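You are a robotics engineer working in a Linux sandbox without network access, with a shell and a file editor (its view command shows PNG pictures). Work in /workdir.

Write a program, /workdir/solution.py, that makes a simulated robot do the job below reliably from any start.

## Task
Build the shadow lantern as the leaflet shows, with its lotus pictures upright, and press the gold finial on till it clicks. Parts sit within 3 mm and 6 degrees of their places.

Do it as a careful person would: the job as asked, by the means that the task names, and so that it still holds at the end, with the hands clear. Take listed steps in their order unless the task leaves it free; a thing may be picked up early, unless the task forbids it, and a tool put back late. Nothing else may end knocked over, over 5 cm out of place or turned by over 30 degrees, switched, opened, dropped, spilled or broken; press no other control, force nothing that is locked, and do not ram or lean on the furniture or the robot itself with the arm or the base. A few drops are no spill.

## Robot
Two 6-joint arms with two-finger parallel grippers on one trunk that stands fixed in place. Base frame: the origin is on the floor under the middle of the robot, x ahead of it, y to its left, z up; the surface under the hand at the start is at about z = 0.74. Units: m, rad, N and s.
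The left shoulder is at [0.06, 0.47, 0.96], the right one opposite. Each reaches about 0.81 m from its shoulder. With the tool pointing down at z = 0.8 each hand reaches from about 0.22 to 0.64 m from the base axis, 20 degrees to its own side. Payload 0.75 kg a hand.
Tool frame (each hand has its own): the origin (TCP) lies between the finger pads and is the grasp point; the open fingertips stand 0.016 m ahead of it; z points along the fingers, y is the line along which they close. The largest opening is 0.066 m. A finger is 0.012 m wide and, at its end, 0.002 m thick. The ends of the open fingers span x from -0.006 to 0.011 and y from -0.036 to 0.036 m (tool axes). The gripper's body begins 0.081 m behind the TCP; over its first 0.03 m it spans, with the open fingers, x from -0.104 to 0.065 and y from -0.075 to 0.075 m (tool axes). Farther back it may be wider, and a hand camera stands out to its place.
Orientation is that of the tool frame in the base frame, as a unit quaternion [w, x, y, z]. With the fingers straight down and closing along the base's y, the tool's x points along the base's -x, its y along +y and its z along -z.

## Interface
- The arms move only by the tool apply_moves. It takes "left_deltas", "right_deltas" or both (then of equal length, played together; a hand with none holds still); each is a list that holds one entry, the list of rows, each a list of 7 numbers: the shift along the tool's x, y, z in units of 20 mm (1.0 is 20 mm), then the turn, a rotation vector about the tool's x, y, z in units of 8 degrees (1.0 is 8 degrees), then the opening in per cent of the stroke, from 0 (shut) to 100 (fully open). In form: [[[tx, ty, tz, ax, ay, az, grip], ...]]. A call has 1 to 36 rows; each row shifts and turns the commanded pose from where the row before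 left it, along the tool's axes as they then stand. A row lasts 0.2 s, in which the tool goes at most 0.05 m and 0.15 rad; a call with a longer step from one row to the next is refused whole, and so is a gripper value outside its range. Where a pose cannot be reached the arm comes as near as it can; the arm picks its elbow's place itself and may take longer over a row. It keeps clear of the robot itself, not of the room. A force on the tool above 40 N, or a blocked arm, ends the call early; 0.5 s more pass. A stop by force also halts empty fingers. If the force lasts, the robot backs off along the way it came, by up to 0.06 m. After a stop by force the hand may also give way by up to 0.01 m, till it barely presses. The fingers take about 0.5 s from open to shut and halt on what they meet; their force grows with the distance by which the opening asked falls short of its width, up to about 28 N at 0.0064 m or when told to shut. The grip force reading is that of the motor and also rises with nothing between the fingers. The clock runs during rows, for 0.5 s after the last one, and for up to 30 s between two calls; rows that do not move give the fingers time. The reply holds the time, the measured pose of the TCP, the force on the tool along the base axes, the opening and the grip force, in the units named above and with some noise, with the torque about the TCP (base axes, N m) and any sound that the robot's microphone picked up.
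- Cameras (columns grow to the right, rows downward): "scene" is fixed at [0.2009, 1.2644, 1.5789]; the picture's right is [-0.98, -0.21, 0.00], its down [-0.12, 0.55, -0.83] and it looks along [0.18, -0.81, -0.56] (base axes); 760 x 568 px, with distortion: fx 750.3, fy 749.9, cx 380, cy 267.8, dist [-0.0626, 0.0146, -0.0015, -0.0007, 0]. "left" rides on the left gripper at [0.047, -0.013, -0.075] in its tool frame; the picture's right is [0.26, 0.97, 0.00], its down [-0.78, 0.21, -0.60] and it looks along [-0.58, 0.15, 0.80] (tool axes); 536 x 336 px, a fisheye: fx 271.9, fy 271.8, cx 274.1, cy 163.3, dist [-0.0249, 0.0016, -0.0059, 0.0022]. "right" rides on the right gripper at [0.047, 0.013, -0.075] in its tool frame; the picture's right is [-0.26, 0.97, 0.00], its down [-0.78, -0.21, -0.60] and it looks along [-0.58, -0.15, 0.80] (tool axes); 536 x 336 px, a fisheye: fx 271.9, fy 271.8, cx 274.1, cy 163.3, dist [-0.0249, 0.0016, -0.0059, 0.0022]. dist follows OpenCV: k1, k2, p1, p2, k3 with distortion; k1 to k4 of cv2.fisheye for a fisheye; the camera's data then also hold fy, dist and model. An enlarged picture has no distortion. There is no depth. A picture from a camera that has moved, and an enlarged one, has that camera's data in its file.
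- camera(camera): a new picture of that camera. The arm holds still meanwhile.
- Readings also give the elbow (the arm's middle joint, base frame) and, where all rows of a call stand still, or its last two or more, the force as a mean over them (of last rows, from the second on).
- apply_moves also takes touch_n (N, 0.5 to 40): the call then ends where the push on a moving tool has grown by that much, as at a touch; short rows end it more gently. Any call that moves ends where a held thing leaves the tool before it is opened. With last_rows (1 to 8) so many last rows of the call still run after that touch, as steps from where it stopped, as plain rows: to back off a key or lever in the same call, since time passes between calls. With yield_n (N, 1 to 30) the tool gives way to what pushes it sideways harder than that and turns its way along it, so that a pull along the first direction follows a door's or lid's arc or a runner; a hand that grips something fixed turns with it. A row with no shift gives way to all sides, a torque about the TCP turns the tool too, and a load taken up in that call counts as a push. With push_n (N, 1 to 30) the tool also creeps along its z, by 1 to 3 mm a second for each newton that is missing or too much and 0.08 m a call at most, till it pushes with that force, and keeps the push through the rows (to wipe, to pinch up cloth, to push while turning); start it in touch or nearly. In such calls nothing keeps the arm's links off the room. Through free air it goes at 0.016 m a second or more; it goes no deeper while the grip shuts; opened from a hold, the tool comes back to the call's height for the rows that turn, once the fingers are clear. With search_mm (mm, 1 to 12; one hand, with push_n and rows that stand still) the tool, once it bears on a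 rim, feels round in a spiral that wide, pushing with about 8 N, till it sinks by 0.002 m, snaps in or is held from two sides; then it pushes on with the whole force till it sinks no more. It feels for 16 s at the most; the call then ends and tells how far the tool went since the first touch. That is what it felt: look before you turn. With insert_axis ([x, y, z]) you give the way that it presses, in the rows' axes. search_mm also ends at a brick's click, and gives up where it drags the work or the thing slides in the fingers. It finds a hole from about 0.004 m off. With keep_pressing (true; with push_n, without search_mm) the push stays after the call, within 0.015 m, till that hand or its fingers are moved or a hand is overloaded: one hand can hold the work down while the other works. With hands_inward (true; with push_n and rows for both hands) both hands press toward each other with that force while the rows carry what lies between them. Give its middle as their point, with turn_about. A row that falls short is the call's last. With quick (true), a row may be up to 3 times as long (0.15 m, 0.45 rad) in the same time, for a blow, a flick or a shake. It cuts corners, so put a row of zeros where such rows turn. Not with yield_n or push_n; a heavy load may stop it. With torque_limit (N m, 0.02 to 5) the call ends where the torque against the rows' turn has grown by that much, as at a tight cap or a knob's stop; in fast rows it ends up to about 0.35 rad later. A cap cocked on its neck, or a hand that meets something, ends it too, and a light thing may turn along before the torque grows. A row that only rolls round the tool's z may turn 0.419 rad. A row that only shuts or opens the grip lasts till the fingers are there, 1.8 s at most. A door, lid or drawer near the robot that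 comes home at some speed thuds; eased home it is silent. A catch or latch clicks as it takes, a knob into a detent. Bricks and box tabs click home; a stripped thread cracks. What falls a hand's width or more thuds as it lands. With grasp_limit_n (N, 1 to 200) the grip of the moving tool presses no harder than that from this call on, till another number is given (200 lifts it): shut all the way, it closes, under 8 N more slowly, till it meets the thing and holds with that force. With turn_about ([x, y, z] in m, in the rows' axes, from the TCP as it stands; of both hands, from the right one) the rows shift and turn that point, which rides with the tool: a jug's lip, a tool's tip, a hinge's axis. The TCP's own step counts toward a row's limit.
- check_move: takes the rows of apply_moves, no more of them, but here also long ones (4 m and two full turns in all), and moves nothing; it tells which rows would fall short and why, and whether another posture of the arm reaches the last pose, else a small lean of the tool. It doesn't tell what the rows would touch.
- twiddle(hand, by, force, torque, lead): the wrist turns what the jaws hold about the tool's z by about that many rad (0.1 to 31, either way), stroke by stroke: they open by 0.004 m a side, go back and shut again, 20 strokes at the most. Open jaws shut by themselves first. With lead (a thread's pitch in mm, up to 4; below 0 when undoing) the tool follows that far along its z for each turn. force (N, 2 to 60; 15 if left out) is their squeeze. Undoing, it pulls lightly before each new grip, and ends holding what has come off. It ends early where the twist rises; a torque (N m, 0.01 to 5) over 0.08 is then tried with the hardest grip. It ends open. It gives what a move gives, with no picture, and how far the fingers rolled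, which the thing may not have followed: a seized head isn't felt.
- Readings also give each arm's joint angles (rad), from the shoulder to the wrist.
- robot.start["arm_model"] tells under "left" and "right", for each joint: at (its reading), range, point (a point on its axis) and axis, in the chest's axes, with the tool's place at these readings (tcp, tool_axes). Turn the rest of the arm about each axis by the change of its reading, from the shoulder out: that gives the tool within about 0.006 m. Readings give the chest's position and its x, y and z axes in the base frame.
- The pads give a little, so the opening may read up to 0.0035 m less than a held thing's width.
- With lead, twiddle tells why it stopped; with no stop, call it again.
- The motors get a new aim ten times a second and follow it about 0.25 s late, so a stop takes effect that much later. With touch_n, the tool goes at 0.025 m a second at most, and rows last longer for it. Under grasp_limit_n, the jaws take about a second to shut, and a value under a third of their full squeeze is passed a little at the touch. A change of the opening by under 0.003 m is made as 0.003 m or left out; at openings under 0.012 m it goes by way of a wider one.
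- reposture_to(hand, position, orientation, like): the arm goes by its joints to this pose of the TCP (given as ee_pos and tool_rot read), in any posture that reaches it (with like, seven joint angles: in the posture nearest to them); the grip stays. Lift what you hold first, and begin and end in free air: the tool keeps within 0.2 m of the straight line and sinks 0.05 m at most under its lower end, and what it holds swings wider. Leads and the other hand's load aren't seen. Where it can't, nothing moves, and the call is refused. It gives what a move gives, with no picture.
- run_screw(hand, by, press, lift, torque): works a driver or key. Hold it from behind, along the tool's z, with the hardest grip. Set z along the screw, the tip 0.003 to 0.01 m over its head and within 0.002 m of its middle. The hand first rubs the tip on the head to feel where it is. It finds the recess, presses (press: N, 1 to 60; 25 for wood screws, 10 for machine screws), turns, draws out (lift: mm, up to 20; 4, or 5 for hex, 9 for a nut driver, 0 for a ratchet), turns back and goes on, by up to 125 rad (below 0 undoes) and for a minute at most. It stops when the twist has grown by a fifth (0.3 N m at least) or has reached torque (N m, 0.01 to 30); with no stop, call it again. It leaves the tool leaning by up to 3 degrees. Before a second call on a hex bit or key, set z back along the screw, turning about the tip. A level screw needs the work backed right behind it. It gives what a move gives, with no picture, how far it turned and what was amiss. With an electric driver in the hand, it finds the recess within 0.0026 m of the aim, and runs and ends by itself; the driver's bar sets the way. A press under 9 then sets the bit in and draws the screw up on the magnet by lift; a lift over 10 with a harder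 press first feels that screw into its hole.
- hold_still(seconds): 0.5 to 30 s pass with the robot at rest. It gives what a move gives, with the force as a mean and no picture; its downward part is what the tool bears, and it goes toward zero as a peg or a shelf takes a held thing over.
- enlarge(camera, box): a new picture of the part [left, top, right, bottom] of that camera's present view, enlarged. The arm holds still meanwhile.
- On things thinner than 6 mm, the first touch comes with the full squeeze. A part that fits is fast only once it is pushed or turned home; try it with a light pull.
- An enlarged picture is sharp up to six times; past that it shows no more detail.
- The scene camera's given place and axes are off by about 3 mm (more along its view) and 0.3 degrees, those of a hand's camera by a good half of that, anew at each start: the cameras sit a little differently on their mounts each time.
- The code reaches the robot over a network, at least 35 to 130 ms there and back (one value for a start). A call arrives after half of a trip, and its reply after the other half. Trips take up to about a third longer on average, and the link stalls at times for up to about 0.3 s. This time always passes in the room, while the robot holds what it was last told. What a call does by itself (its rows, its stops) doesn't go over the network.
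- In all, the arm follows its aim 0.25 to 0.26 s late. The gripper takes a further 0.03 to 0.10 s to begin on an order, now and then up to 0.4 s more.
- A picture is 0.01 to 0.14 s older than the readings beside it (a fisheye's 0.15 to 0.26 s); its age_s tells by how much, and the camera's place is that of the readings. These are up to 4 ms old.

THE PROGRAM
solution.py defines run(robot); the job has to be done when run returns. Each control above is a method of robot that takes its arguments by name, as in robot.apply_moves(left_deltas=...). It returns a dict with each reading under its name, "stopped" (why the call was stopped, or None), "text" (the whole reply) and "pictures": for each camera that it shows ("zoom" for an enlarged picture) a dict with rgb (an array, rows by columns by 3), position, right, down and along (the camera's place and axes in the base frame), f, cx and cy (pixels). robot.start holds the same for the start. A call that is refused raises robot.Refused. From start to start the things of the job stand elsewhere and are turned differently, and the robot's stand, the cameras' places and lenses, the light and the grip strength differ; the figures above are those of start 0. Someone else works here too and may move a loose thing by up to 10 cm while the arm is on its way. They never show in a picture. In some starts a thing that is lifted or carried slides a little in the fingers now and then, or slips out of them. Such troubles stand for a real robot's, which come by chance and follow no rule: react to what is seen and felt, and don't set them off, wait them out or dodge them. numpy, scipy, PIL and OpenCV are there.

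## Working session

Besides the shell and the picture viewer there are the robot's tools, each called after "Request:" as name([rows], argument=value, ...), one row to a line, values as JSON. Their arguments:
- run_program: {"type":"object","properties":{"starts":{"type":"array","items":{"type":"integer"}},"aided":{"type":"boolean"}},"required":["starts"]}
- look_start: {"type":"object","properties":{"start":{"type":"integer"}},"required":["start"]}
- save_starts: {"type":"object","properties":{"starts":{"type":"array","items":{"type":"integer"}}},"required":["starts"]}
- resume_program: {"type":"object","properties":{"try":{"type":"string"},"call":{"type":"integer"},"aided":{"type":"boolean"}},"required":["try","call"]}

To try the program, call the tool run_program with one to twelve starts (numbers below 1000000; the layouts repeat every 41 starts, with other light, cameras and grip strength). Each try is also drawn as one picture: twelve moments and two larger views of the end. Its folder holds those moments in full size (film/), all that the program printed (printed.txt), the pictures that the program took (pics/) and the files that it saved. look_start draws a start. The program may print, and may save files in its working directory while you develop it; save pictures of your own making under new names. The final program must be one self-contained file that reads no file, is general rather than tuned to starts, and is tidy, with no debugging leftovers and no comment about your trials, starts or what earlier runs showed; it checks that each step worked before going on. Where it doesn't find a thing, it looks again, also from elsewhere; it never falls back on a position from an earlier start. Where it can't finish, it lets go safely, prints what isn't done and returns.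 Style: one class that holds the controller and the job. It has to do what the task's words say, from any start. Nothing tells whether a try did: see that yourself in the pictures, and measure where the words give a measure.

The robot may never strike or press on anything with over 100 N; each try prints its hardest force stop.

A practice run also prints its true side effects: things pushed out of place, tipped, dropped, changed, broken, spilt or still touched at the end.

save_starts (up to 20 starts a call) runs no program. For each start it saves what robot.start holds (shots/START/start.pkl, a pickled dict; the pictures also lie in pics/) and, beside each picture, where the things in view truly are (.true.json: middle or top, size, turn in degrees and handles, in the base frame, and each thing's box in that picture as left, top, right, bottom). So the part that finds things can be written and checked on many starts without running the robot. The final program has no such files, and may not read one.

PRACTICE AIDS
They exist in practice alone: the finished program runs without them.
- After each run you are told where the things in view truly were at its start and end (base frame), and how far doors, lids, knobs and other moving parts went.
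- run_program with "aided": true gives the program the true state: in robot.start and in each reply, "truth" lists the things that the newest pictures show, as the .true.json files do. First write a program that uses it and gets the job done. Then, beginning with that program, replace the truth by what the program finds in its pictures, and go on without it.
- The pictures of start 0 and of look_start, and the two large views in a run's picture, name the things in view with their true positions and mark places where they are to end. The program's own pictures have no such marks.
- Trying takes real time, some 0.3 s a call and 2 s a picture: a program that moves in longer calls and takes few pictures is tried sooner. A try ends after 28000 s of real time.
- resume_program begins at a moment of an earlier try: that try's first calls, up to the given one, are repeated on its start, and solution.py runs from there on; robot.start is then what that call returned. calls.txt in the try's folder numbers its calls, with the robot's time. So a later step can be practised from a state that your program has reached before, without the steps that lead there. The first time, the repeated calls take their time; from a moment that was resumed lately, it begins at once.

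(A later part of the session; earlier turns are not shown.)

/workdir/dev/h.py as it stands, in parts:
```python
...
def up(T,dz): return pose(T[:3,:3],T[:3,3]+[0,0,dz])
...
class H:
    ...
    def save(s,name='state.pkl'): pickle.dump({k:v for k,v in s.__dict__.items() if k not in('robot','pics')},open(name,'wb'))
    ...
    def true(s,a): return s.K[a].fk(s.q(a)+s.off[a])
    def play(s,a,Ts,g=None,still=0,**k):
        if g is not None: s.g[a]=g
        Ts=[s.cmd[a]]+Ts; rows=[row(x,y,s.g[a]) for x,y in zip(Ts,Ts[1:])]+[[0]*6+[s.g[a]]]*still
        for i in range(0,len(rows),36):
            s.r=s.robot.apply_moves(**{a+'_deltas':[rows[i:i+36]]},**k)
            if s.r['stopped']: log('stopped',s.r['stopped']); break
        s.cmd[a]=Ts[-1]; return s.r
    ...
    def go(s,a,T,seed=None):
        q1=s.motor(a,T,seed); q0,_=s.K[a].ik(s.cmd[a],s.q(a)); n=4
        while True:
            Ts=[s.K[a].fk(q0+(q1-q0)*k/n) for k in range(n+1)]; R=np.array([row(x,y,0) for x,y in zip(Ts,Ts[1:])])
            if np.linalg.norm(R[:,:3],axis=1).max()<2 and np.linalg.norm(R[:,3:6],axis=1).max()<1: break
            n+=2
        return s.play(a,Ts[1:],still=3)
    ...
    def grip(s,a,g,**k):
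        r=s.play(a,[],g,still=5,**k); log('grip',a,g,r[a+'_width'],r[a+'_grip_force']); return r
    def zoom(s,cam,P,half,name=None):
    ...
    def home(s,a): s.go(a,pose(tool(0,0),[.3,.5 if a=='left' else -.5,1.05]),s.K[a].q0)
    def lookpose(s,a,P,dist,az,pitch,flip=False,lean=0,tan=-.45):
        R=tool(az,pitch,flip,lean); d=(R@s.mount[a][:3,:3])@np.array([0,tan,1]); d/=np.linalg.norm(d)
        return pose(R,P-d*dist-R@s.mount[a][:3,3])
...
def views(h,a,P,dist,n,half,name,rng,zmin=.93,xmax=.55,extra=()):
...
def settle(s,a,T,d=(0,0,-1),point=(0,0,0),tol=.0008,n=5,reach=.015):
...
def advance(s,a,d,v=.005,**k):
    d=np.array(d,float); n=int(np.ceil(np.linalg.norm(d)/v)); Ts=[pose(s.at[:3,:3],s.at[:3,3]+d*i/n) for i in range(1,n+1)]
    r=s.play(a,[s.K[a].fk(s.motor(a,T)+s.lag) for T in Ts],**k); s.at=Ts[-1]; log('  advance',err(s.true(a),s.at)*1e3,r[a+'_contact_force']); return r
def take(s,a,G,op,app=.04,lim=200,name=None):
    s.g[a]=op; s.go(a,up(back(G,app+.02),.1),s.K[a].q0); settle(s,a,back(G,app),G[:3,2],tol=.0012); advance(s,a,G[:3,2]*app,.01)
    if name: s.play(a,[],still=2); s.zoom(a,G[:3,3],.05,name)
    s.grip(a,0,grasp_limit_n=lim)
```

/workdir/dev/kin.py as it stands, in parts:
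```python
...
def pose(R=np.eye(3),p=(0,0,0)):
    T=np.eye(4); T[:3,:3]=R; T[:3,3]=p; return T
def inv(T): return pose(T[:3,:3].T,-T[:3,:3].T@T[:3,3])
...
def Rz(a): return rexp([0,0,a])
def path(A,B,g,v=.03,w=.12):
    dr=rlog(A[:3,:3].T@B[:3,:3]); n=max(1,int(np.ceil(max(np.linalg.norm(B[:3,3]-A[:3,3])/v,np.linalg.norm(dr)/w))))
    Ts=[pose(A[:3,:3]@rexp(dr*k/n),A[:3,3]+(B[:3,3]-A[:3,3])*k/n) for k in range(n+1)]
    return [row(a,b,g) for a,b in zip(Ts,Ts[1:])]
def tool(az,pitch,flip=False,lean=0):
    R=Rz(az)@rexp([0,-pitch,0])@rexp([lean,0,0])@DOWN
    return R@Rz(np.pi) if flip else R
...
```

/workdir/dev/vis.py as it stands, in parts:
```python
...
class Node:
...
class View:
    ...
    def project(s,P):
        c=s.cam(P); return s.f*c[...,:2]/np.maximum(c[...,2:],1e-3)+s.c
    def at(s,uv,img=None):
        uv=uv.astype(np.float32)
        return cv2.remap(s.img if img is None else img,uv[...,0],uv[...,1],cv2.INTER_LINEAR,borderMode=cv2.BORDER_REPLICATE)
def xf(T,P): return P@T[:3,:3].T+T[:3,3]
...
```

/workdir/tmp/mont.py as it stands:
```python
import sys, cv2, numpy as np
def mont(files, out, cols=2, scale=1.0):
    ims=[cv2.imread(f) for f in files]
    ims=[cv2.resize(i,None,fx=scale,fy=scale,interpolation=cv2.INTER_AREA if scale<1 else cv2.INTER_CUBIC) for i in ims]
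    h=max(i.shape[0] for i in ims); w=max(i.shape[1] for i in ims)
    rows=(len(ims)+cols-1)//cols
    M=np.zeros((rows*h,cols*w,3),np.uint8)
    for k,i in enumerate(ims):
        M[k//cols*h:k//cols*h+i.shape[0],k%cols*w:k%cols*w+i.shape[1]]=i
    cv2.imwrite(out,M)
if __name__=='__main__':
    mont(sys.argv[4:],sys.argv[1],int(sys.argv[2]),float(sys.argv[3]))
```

```bash
cd /workdir; cat > tmp/g.py <<'E'
import sys,glob,json; sys.path.insert(0,'dev')
from kin import *
import pickle
np.set_printoptions(precision=2,suppress=True,linewidth=250)
TR=pickle.load(open('tmp/truths.pkl','rb'))
def ext(side,P,az,pitch):
    S=np.array([.06,.47*side,.96]); z=tool(az,pitch)[:,2]; return np.linalg.norm(np.array(P)-.2*z-S)
def minpitch(side,Ps,azs,lim=.585):
    for p in range(0,81,5):
        for az in azs:
            if all(ext(side,P,az,np.radians(p))<lim for P in Ps): return p
    return 99
for n,th in TR.items():
    b=[t for t in th if t['name']=='lantern base'][0]; y=np.radians(b['yaw']); B=pose(Rz(y),np.r_[b['centre'][:2],.74])
    W=lambda *p:(B@np.r_[p,1])[:3]
    posts=[[minpitch(s,[W(i*.055,j*.055,z) for z in(.11,.15)],y+np.arange(4)*np.pi/2) for s in(1,-1)] for i in(-1,1) for j in(-1,1)]
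    pan=[]
    for k in range(4):
        Bk=B@pose(Rz(k*np.pi/2)); 
        pan.append([min(minpitch(s,[(Bk@[o,.055,z,1])[:3] for z in(.15,.28)],[y+k*np.pi/2,y+k*np.pi/2+np.pi]) for o in(-.02,0,.02)) for s in(1,-1)])
    azs=np.arange(0,6.28,.1)
    print('%2d'%n,b['centre'][:2],b['yaw'],'posts',posts,'pan',pan,'roof',[minpitch(s,[W(0,0,.22)],azs) for s in(1,-1)],'tea',[minpitch(s,[W(0,0,.05),W(0,0,.17)],azs) for s in(1,-1)])
E
python3 tmp/g.py
```

```text
 0 [0.442, 0.119] -97.0 posts [[0, 55], [0, 99], [0, 20], [10, 40]] pan [[20, 65], [0, 99], [0, 40], [10, 99]] roof [0, 45] tea [0, 40]
 1 [0.388, -0.009] -95.0 posts [[0, 10], [5, 25], [10, 0], [35, 0]] pan [[30, 20], [5, 55], [5, 0], [45, 0]] roof [10, 5] tea [5, 5]
 2 [0.447, 0.051] -93.0 posts [[0, 35], [5, 70], [5, 5], [35, 30]] pan [[35, 50], [0, 99], [0, 25], [35, 35]] roof [10, 30] tea [5, 25]
 3 [0.397, 0.012] -63.0 posts [[0, 0], [0, 35], [15, 0], [20, 15]] pan [[15, 80], [0, 25], [10, 5], [99, 10]] roof [10, 15] tea [5, 10]
 4 [0.465, 0.015] -97.0 posts [[0, 30], [20, 55], [15, 0], [50, 20]] pan [[55, 45], [15, 99], [15, 20], [45, 25]] roof [20, 25] tea [15, 20]
 5 [0.385, 0.119] -73.0 posts [[0, 45], [0, 99], [0, 10], [0, 45]] pan [[0, 99], [0, 99], [0, 40], [0, 35]] roof [0, 35] tea [0, 35]
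 6 [0.397, 0.174] -91.0 posts [[0, 70], [0, 99], [0, 30], [0, 55]] pan [[0, 80], [0, 99], [0, 50], [0, 99]] roof [0, 55] tea [0, 50]
 7 [0.462, 0.0] -86.0 posts [[0, 20], [20, 65], [25, 0], [50, 20]] pan [[45, 55], [20, 55], [20, 20], [75, 20]] roof [20, 20] tea [15, 15]
 8 [0.452, 0.006] -102.0 posts [[0, 25], [20, 45], [15, 0], [50, 10]] pan [[65, 35], [15, 99], [15, 20], [40, 20]] roof [20, 20] tea [15, 15]
 9 [0.511, 0.105] -90.0 posts [[0, 99], [10, 99], [5, 35], [35, 99]] pan [[45, 99], [5, 99], [5, 55], [30, 75]] roof [10, 55] tea [5, 50]
10 [0.461, 0.169] -91.0 posts [[0, 99], [0, 99], [0, 40], [5, 99]] pan [[10, 99], [0, 99], [0, 65], [0, 99]] roof [0, 65] tea [0, 65]
11 [0.437, -0.001] -93.0 posts [[0, 20], [15, 45], [15, 0], [50, 10]] pan [[45, 35], [15, 65], [15, 10], [55, 10]] roof [15, 15] tea [15, 15]
12 [0.388, 0.127] -84.0 posts [[0, 45], [0, 99], [0, 15], [0, 45]] pan [[0, 70], [0, 99], [0, 35], [0, 50]] roof [0, 40] tea [0, 35]
13 [0.493, 0.073] -99.0 posts [[0, 50], [15, 99], [5, 20], [35, 40]] pan [[60, 65], [10, 99], [5, 40], [30, 70]] roof [15, 45] tea [10, 40]
14 [0.408, 0.057] -88.0 posts [[0, 30], [0, 60], [0, 0], [20, 25]] pan [[15, 50], [0, 99], [0, 20], [25, 25]] roof [0, 25] tea [0, 20]
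15 [0.5, 0.085] -72.0 posts [[0, 55], [5, 99], [15, 25], [35, 60]] pan [[25, 99], [5, 99], [10, 70], [65, 45]] roof [10, 45] tea [10, 45]
16 [0.551, 0.057] -76.0 posts [[0, 65], [30, 99], [30, 25], [65, 70]] pan [[50, 99], [30, 99], [25, 80], [99, 50]] roof [30, 50] tea [25, 50]
17 [0.447, -0.043] -67.0 posts [[5, 0], [15, 30], [35, 0], [45, 15]] pan [[35, 99], [70, 20], [25, 0], [99, 5]] roof [30, 10] tea [25, 5]
18 [0.453, 0.118] -74.0 posts [[0, 70], [0, 99], [0, 25], [15, 60]] pan [[10, 99], [0, 99], [0, 55], [25, 50]] roof [0, 45] tea [0, 45]
19 [0.361, 0.024] -96.0 posts [[0, 15], [0, 30], [0, 0], [20, 0]] pan [[15, 20], [0, 99], [0, 5], [25, 0]] roof [0, 10] tea [0, 5]
20 [0.349, 0.033] -85.0 posts [[0, 10], [0, 35], [0, 0], [10, 5]] pan [[5, 30], [0, 55], [0, 5], [30, 0]] roof [0, 10] tea [0, 5]
21 [0.4, 0.075] -98.0 posts [[0, 35], [0, 50], [0, 5], [15, 20]] pan [[15, 40], [0, 99], [0, 25], [10, 40]] roof [0, 30] tea [0, 25]
22 [0.41, 0.146] -77.0 posts [[0, 65], [0, 99], [0, 25], [0, 70]] pan [[0, 99], [0, 99], [0, 50], [0, 55]] roof [0, 45] tea [0, 45]
23 [0.415, 0.111] -71.0 posts [[0, 50], [0, 99], [0, 15], [5, 45]] pan [[0, 99], [0, 99], [0, 45], [20, 40]] roof [0, 40] tea [0, 35]
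24 [0.479, 0.061] -88.0 posts [[0, 45], [10, 99], [10, 15], [40, 45]] pan [[40, 80], [5, 99], [5, 35], [40, 40]] roof [10, 40] tea [10, 35]
25 [0.372, 0.121] -99.0 posts [[0, 45], [0, 60], [0, 10], [0, 25]] pan [[0, 45], [0, 99], [0, 35], [0, 99]] roof [0, 35] tea [0, 30]
26 [0.48, 0.18] -90.0 posts [[0, 99], [0, 99], [0, 50], [10, 99]] pan [[15, 99], [0, 99], [0, 75], [5, 99]] roof [0, 75] tea [0, 99]
28 [0.475, 0.042] -82.0 posts [[0, 40], [10, 99], [15, 5], [40, 40]] pan [[35, 99], [10, 75], [10, 35], [60, 30]] roof [15, 35] tea [10, 30]
29 [0.424, -0.016] -89.0 posts [[0, 10], [15, 35], [20, 0], [45, 5]] pan [[40, 35], [15, 45], [15, 5], [70, 5]] roof [20, 10] tea [15, 5]
```

```bash
cd /workdir
cat > solution.py <<'E'
import sys; sys.path.insert(0,'/workdir/dev')
from h import *
rad=np.radians
def run(robot):
    s=H(robot,'/workdir/runs/010_start25/state.pkl'); L='left'; R='right'
    def under(a,b,P,name,half,G):
        sg=1 if b==L else -1
        for k,(az,pitch) in enumerate(((-sg*1.3,1.9),(-sg*1.0,1.2))):
            s.go(b,s.lookpose(b,P,.2,az,pitch,k==0,tan=-.3),s.K[b].q0+[0,0,0,0,0,3 if k==0 else 0]); s.zoom(b,P,half,f'{name}{k}')
        s.home(b)
    # drum
    G=pose(tool(.47,rad(40)),[.642,-.177,.78]); take(s,R,G,100,.05,6,'drum_at'); advance(s,R,[0,0,.12],.02); s.zoom(R,s.true(R)[:3,3],.06,'drum_held')
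    P=np.array([.36,-.03,1.15]); s.go(R,pose(tool(.9,rad(60)),P)); under(R,L,P-[0,0,.02],'drum',.045,G)
    s.go(R,up(G,.12)); settle(s,R,up(G,.01),n=2); advance(s,R,[0,0,-.01]); s.grip(R,100); advance(s,R,-G[:3,2]*.06+[0,0,.01],.02); advance(s,R,[0,0,.15],.03); s.home(R)
    # panel
    G=pose(tool(rad(83),rad(30)),[.385,-.082,.863]); take(s,R,G,40,.04,200,'pan_at'); advance(s,R,[0,0,.12],.01); s.zoom(R,s.true(R)[:3,3]-[0,0,.05],.08,'pan_held')
    s.go(L,s.lookpose(L,np.array([.385,-.082,.77]),.3,-1.,.5),s.K[L].q0); s.zoom(L,[.385,-.082,.77],.07,'rails'); s.home(L)
    P=np.array([.33,-.03,1.2]); s.go(R,pose(tool(rad(0),rad(0)),P)); under(R,L,P-[0,0,.08],'pan',.07,G)
    s.go(R,pose(tool(rad(83),rad(30)),[.3,-.3,1.1]))
    # roof
    G=pose(tool(0,0),[.282,.516,.793]); take(s,L,G,70,.04,200,'roof_at'); advance(s,L,[0,0,.2],.02); s.zoom(L,s.true(L)[:3,3]-[0,0,.03],.1,'roof_held')
    s.go(L,pose(tool(-1.,rad(100)),[.4,.25,1.15])); s.zoom(R,[.42,.22,1.15],.1,'roof0')
    s.save(); pickle.dump(s.pics,open('pics.pkl','wb'))
E
```

```text
(no output)
```

Request:
resume_program(try="010_start25", call=33, aided=true)

```text
start 25: the program ran to its end; ended at 202 s after 58 calls; force stops 0; side effects: den roof is still touched; den panel0 is still touched; picture: runs/018_start25/film.png
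truly, at the start (base frame, m): lantern base middle [0.372, 0.121, 0.799], turned -99.0 degrees; lantern post middle [0.452, 0.519, 0.827], turned -94.0 degrees; lantern post middle [0.447, 0.459, 0.827], turned -94.0 degrees; lantern post middle [0.443, 0.399, 0.827], turned -94.0 degrees; lantern post middle [0.439, 0.339, 0.827], turned -94.0 degrees; lantern roof middle [0.282, 0.516, 0.776], turned 28.0 degrees; lotus panel middle [0.385, -0.082, 0.809], turned -97.0 degrees; lotus panel middle [0.369, -0.213, 0.809], turned -97.0 degrees; lotus panel middle [0.454, -0.09, 0.809], turned -97.0 degrees; lotus panel middle [0.439, -0.221, 0.809], turned -97.0 degrees; battery tea light middle [0.43, -0.007, 0.764], turned -176.0 degrees; battery tea light middle [0.333, -0.023, 0.773], turned -130.0 degrees; shadow drum middle [0.642, -0.177, 0.768], turned 35.0 degrees; lantern finial middle [0.528, 0.503, 0.751], turned 74.0 degrees; lantern panel board middle [0.334, -0.143, 0.753], turned -97.0 degrees; shadow lantern leaflet middle [0.648, 0.123, 0.873], turned -95.0 degrees
truly, at the end (base frame, m): lantern base middle [0.372, 0.121, 0.799], turned -99.0 degrees; lantern post middle [0.452, 0.519, 0.827], turned -94.0 degrees; lantern post middle [0.447, 0.459, 0.827], turned -94.0 degrees; lantern post middle [0.443, 0.399, 0.827], turned -94.0 degrees; lantern post middle [0.439, 0.339, 0.827], turned -94.0 degrees; lantern roof middle [0.408, 0.24, 1.155], turned 53.0 degrees; lotus panel middle [0.301, -0.3, 1.043], turned -97.0 degrees; lotus panel middle [0.369, -0.213, 0.809], turned -97.0 degrees; lotus panel middle [0.454, -0.09, 0.809], turned -97.0 degrees; lotus panel middle [0.439, -0.221, 0.809], turned -97.0 degrees; battery tea light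 middle [0.43, -0.007, 0.764], turned -176.0 degrees; battery tea light middle [0.332, -0.023, 0.773], turned -130.0 degrees; shadow drum middle [0.64, -0.174, 0.768], turned 36.0 degrees; lantern finial middle [0.528, 0.503, 0.751], turned 74.0 degrees; lantern panel board middle [0.334, -0.143, 0.753], turned -97.0 degrees; shadow lantern leaflet middle [0.648, 0.123, 0.873], turned -95.0 degrees
```

```bash
cd /workdir/runs/018*; cat log.txt;  python3 ../../tmp/mont.py ../../tmp/m.png 4 0.9 drum_at.png drum_held.png drum0.png drum1.png pan_at.png pan_held.png pan0.png pan1.png rails.png roof_at.png roof_held.png roof0.png
```

```text
  settle [-2.62  0.5  -4.94]
  settle [ 1.02 -0.16  1.74]
  settle [0.64 0.16 0.46]
  advance [ 0.13  0.11 -0.52 -0.75 -1.57  3.02] [-6.1, -3.9, 2.8]
grip right 0 0.0557 5.2
  advance [ -0.39  -0.41 -20.7  -21.89  21.52   6.1 ] [0.8, -0.9, -2.8]
  settle [-2.57  0.44 -4.51]
  settle [ 0.68 -0.74  0.21]
  advance [ 0.69  1.01  0.78  7.76 -4.23 -0.27] [-5.1, -2.6, 2.0]
grip right 100 0.0658 0.0
  advance [  0.83   1.5  -10.78   3.28   3.78  -2.17] [5.0, 3.0, -2.8]
  advance [  1.86   0.84 -17.1   -8.59  18.1   -5.96] [0.3, 0.4, -2.2]
  settle [-0.23 -1.19 -0.82]
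  settle [-0.39  0.61 -0.06]
  advance [-1.23 -0.74  0.32 -3.91  2.51 -5.34] [-3.1, -3.3, 1.0]
grip right 0 0.0029 30.8
  advance [ -0.11   1.49 -12.72 -11.21  13.73   1.48] [0.4, 0.7, -3.2]
unreachable right [ 0.33 -0.03  1.2 ] 0.047077286697801535
  settle [ 1.5  -2.2   0.79]
  settle [ 0.2  -0.98 -0.41]
  advance [ 0.06 -2.97 -0.15 -7.13  1.79  5.53] [1.8, 1.0, 2.0]
grip left 0 0.0229 31.4
  advance [ -5.99  -1.6  -11.38  -4.78  31.66   5.07] [-0.3, -1.5, -4.2]
```

View /workdir/tmp/m.png

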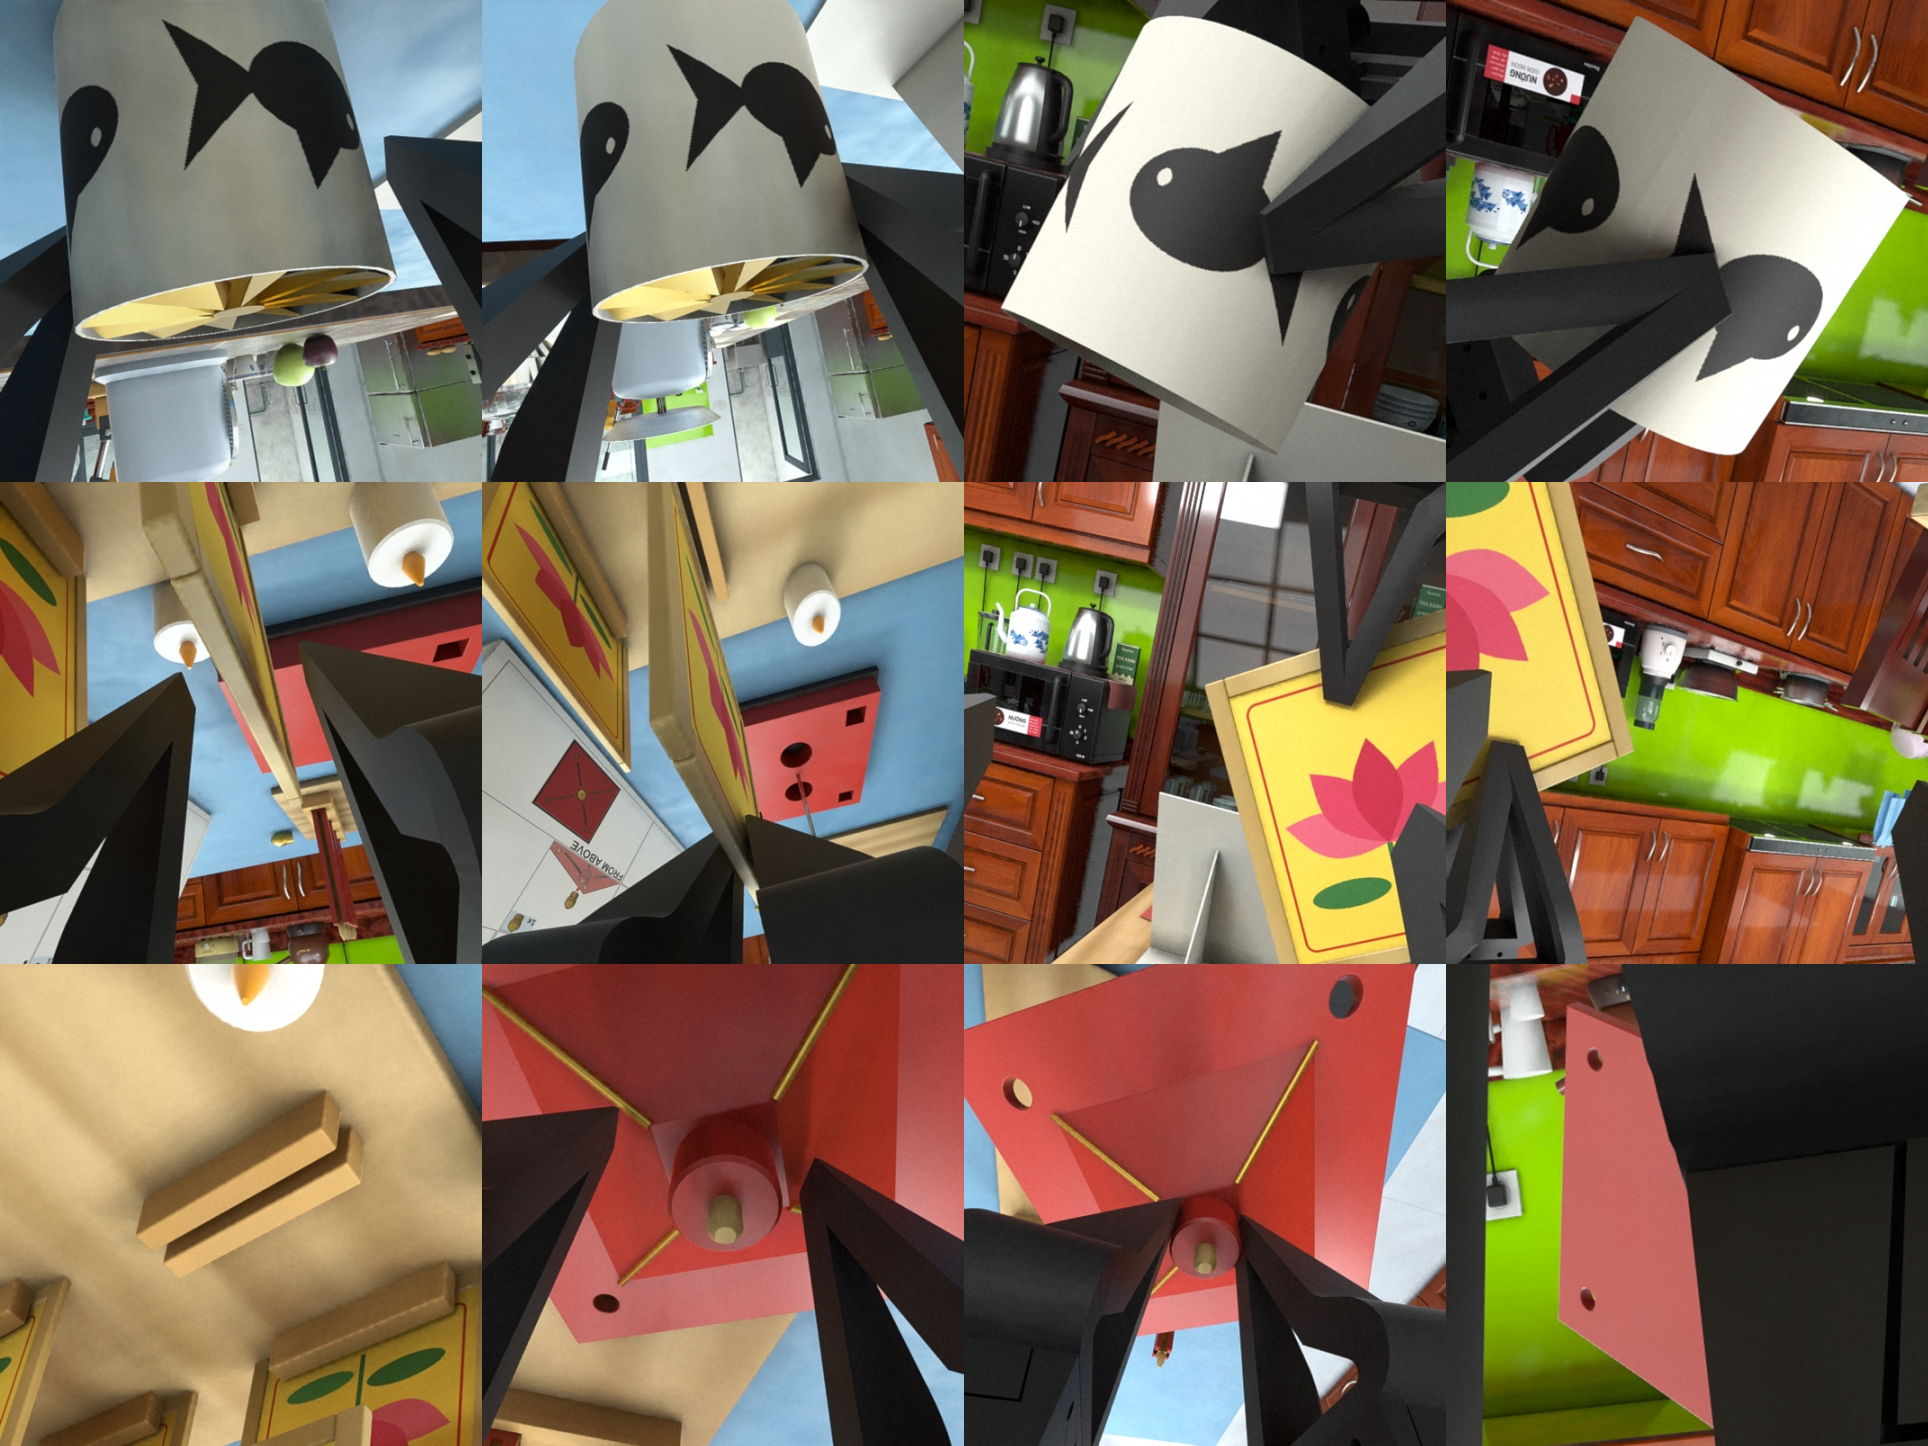

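```bash
cd /workdir
cat > solution.py <<'E'
import sys; sys.path.insert(0,'/workdir/dev')
from h import *
rad=np.radians
def run(robot):
    s=H(robot,'/workdir/runs/010_start25/state.pkl'); L='left'; R='right'
    # tea light into socket
    az=rad(50); G=pose(tool(az,rad(25)),[.43,-.007,.776]); take(s,R,G,70,.05,200,'tea_at'); advance(s,R,[0,0,.2],.02); s.zoom(R,s.true(R)[:3,3],.04,'tea_held')
    P=xf(s.base.T,np.array([.027,0,.027+.036])); T=pose(tool(az,rad(25)),P)
    s.go(R,up(T,.15)); s.go(R,up(T,.04)); settle(s,R,up(T,.005)); s.play(R,[],still=2); s.zoom(R,P-[0,0,.03],.05,'tea_over')
    for i in range(5): advance(s,R,[0,0,-.006])
    s.grip(R,70); advance(s,R,-T[:3,2]*.05+[0,0,.01],.02); s.zoom(R,P-[0,0,.03],.05,'tea_in'); advance(s,R,[0,0,.15],.03); s.home(R)
    # drum
    G=pose(tool(.47,rad(40)),[.642,-.177,.78]); take(s,R,G,100,.05,6); advance(s,R,[0,0,.12],.02)
    P=np.array([.36,-.03,1.1]); s.go(R,pose(tool(1.2,rad(60)),P)); s.go(R,pose(tool(1.2,rad(110)),P))
    s.go(L,s.lookpose(L,P,.22,-1.5,1.85,tan=0),s.K[L].q0); s.zoom(L,P,.045,'drum0')
    s.go(L,s.lookpose(L,P,.22,-1.9,2.2,tan=0)); s.zoom(L,P,.045,'drum1'); s.home(L)
    s.go(R,pose(tool(1.2,rad(60)),P)); s.go(R,up(G,.12)); settle(s,R,up(G,.01),n=2); advance(s,R,[0,0,-.01]); s.grip(R,100); advance(s,R,-G[:3,2]*.06+[0,0,.01],.02); advance(s,R,[0,0,.15],.03); s.home(R)
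    # panel
    G=pose(tool(rad(83),rad(30)),[.385,-.082,.863]); take(s,R,G,40,.04,200); advance(s,R,[0,0,.12],.01)
    P=np.array([.33,-.03,1.1]); s.go(R,pose(tool(rad(20),rad(30)),P)); Q=P-[0,0,.11]
    s.go(L,s.lookpose(L,Q,.2,-1.2,1.2,tan=-.3),s.K[L].q0); s.zoom(L,Q,.06,'pan0'); s.zoom(L,Q+[.047,.017,0],.012,'pan1'); s.home(L)
    s.go(R,pose(tool(rad(83),rad(30)),[.3,-.3,1.1]))
    # finial
    G=pose(tool(rad(-16),0),[.528,.503,.759]); take(s,L,G,60,.04,200,'fin_at'); advance(s,L,[0,0,.2],.02); s.zoom(L,s.true(L)[:3,3],.03,'fin_held')
    P=np.array([.33,.15,1.05]); s.go(L,pose(tool(-1.57,rad(60)),P)); s.go(R,s.lookpose(R,P,.22,1.4,1.3,tan=-.3)); s.zoom(R,P,.025,'fin0')
    s.go(L,pose(tool(0,rad(0)),P)); s.zoom(R,P,.025,'fin1')
    s.save(); pickle.dump(s.pics,open('pics.pkl','wb'))
E
```

```text
(no output)
```

Request:
resume_program(try="010_start25", call=33, aided=true)

```text
start 25: the program ran to its end; ended at 251 s after 79 calls; force stops 0; side effects: den finial is still touched; den panel0 is still touched; picture: runs/019_start25/film.png
truly, at the start (base frame, m): lantern base middle [0.372, 0.121, 0.799], turned -99.0 degrees; lantern post middle [0.452, 0.519, 0.827], turned -94.0 degrees; lantern post middle [0.447, 0.459, 0.827], turned -94.0 degrees; lantern post middle [0.443, 0.399, 0.827], turned -94.0 degrees; lantern post middle [0.439, 0.339, 0.827], turned -94.0 degrees; lantern roof middle [0.282, 0.516, 0.776], turned 28.0 degrees; lotus panel middle [0.385, -0.082, 0.809], turned -97.0 degrees; lotus panel middle [0.369, -0.213, 0.809], turned -97.0 degrees; lotus panel middle [0.454, -0.09, 0.809], turned -97.0 degrees; lotus panel middle [0.439, -0.221, 0.809], turned -97.0 degrees; battery tea light middle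 [0.43, -0.007, 0.764], turned -176.0 degrees; battery tea light middle [0.333, -0.023, 0.773], turned -130.0 degrees; shadow drum middle [0.642, -0.177, 0.768], turned 35.0 degrees; lantern finial middle [0.528, 0.503, 0.751], turned 74.0 degrees; lantern panel board middle [0.334, -0.143, 0.753], turned -97.0 degrees; shadow lantern leaflet middle [0.648, 0.123, 0.873], turned -95.0 degrees
truly, at the end (base frame, m): lantern base middle [0.36, 0.105, 0.799], turned -101.0 degrees; lantern post middle [0.452, 0.519, 0.827], turned -94.0 degrees; lantern post middle [0.447, 0.459, 0.827], turned -94.0 degrees; lantern post middle [0.443, 0.399, 0.827], turned -94.0 degrees; lantern post middle [0.439, 0.339, 0.827], turned -94.0 degrees; lantern roof middle [0.282, 0.516, 0.776], turned 28.0 degrees; lotus panel middle [0.308, 0.056, 1.02], turned -99.0 degrees; lotus panel middle [0.372, -0.212, 0.809], turned -96.0 degrees; lotus panel middle [0.46, -0.088, 0.809], turned -96.0 degrees; lotus panel middle [0.441, -0.219, 0.809], turned -96.0 degrees; battery tea light middle [0.431, -0.006, 0.764], turned -175.0 degrees; battery tea light middle [0.333, -0.022, 0.773], turned -130.0 degrees; shadow drum middle [0.641, -0.171, 0.768], turned 36.0 degrees; lantern finial middle [0.331, 0.153, 1.041], turned 90.0 degrees; lantern panel board middle [0.336, -0.141, 0.753], turned -96.0 degrees; shadow lantern leaflet middle [0.648, 0.123, 0.873], turned -95.0 degrees
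```

```bash
cd /workdir/runs/019*; grep -v settle log.txt;  python3 ../../tmp/mont.py ../../tmp/m.png 4 0.8 tea_at.png tea_held.png tea_over.png tea_in.png drum0.png drum1.png pan0.png pan1.png fin_at.png fin_held.png fin0.png fin1.png
```

```text
  advance [  8.69  11.13  33.26  47.09 -41.64  -3.04] [-10.5, -12.3, 23.5]
grip right 0 0.0 23.3
  advance [ -2.55   3.69 -17.81 -18.13  15.57   4.8 ] [-1.2, 1.4, -2.9]
  advance [ 0.16  0.1   0.83 -1.88  1.67  5.3 ] [0.6, 0.8, 1.5]
  advance [ 0.03  0.02  0.54 -2.24  1.86  3.79] [0.2, 1.0, 1.6]
  advance [-1.23 -0.15 -1.84 -7.69  3.5   2.81] [-0.2, -2.0, 1.1]
  advance [-1.25  0.09 -1.32 -6.    4.1   2.67] [-0.1, -1.6, 1.7]
  advance [ -1.63  -0.68  -3.1  -11.34   5.77   1.78] [-2.6, -4.3, 1.9]
grip right 70 0.0177 0.0
  advance [ -2.58  -1.81 -17.14 -21.01  13.88  -4.2 ] [4.2, 8.5, -2.0]
  advance [ -1.16   0.26 -23.21 -36.44  21.38  -0.34] [0.6, -0.5, -3.4]
  advance [-0.33  0.21  0.06  8.15  7.61 -1.51] [-6.0, -3.3, 1.8]
grip right 0 0.056 7.7
  advance [ -2.67  -1.35 -20.03 -10.22  24.81   1.38] [-0.5, 0.2, -2.7]
  advance [ 0.29  2.79  1.04  2.83 -0.6  -1.75] [-4.8, -2.6, 1.2]
grip right 100 0.0658 0.0
  advance [  0.26   2.97 -11.38  -2.85  13.62  -3.35] [5.7, 3.1, -2.5]
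  advance [  0.29   2.64 -18.38 -11.56  18.66   1.89] [0.5, 0.1, -3.3]
  advance [-0.51  1.43 -0.48 -5.63  2.98 -0.7 ] [-2.0, -2.1, 1.5]
grip right 0 0.0029 31.0
  advance [  0.11   0.49 -11.85 -18.54  11.77   5.44] [0.7, 1.0, -3.1]
  advance [-0.2  -0.11  0.71  0.85  1.45 -0.78] [1.4, 0.6, 1.3]
grip left 0 0.0203 31.1
  advance [ -5.11  -1.72 -15.11  -5.33  38.9   -1.11] [-0.4, -0.2, -3.1]
```

View /workdir/tmp/m.png

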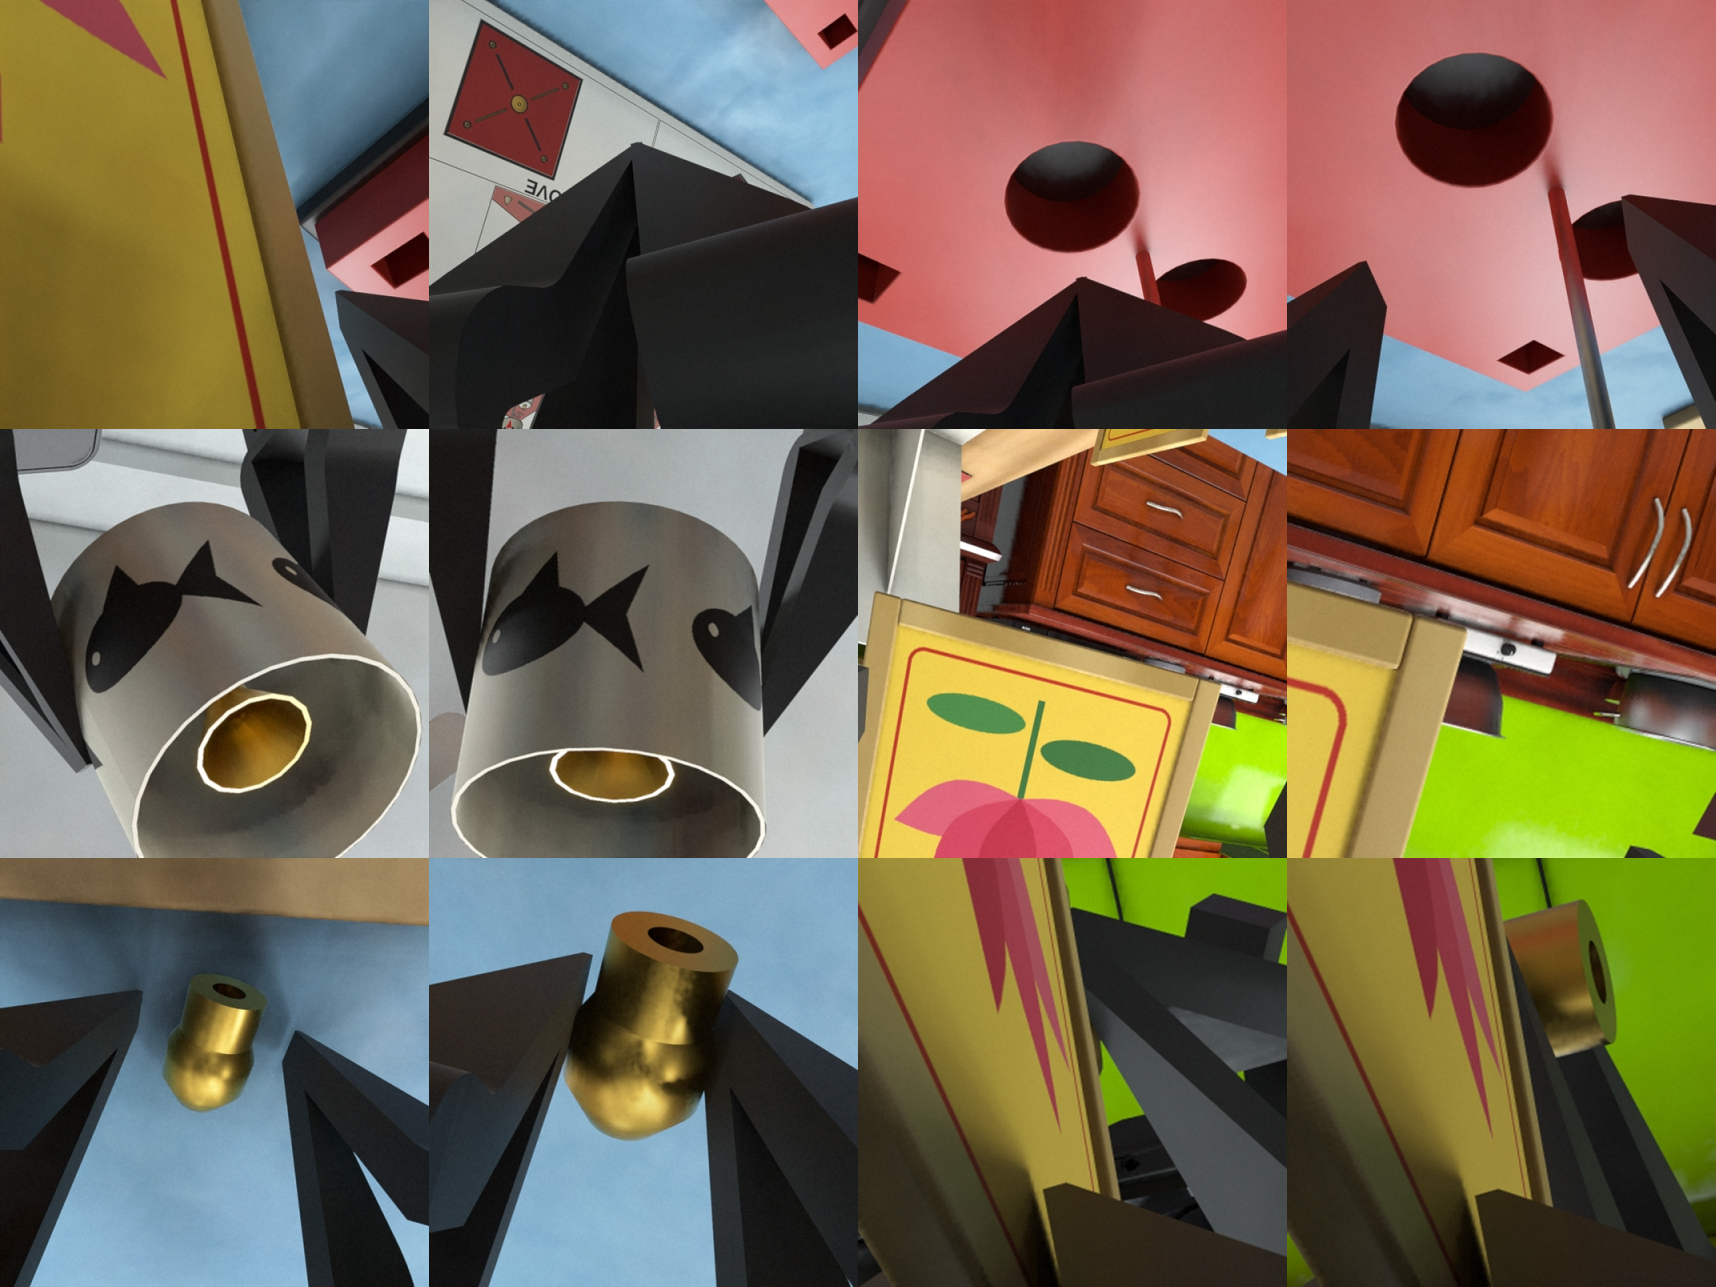

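```bash
cd /workdir
cat > tmp/g.py <<'E'
import sys; sys.path.insert(0,'dev')
from vis import *
import pickle
P={z['name']:z for z in pickle.load(open('runs/015_start25/pics.pkl','rb'))}
out=[]
for nm,ax,off in(('side',0,-.012),('front',1,0.)):
    z=P[nm]; v=View(z,Node(z['T'])); T=z['hands']['left']; print(xf(inv(T),z['T'][:3,3]))
    s=3200; u,w=np.meshgrid(np.arange(-.14,.12,1/s),np.arange(-.26,.04,1/s)); X=np.zeros(u.shape+(3,)); X[...,ax]=u; X[...,1-ax]=off; X[...,2]=w
    im=v.at(v.project(xf(T,X)),np.ascontiguousarray((255*(z['rgb'][...,::-1]/255)**.5).astype(np.uint8)))
    for k in range(-14,13,2): cv2.line(im,(int((k/100+.14)*s),0),(int((k/100+.14)*s),2000),(0,255,255) if k else (0,0,255)); cv2.putText(im,str(k*10),(int((k/100+.14)*s)+2,12),0,.4,(255,255,255))
    for k in range(-26,5,2): cv2.line(im,(0,int((k/100+.26)*s)),(2000,int((k/100+.26)*s)),(0,255,255) if k else (0,0,255)); cv2.putText(im,str(k*10),(0,int((k/100+.26)*s)-2),0,.4,(255,255,255))
    out.append(im)
cv2.imwrite('tmp/m.png',np.hstack(out))
E
python3 tmp/g.py
```

```text
[ 0.0625032  -0.29127591 -0.05342463]
[-0.27706634 -0.0800235   0.10562528]
```

View /workdir/tmp/m.png

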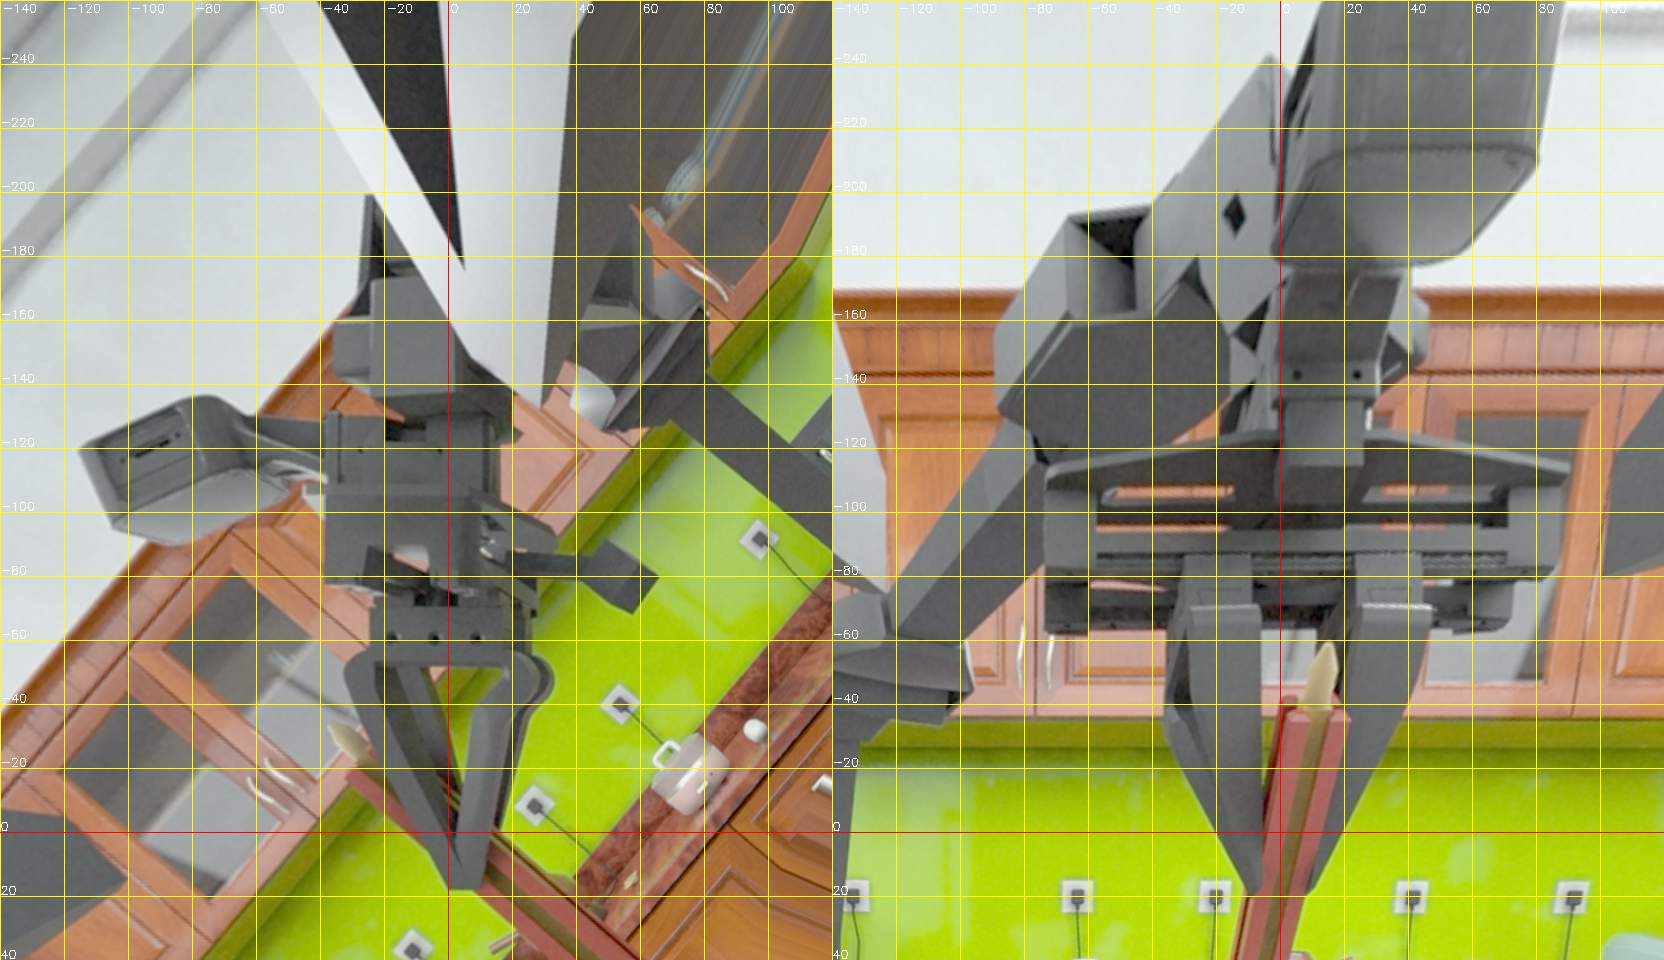

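```bash
cd /workdir
python3 tmp/mont.py tmp/m.png 4 0.85 runs/011_start25/leaf0.png runs/011_start25/leaf1.png runs/011_start25/leaf2.png runs/011_start25/board0.png; python3 tmp/mont.py tmp/m2.png 4 0.6 shots/{1,5,9,12,16,22,26,29}/pics/000_scene.png
```

```text
(no output)
```

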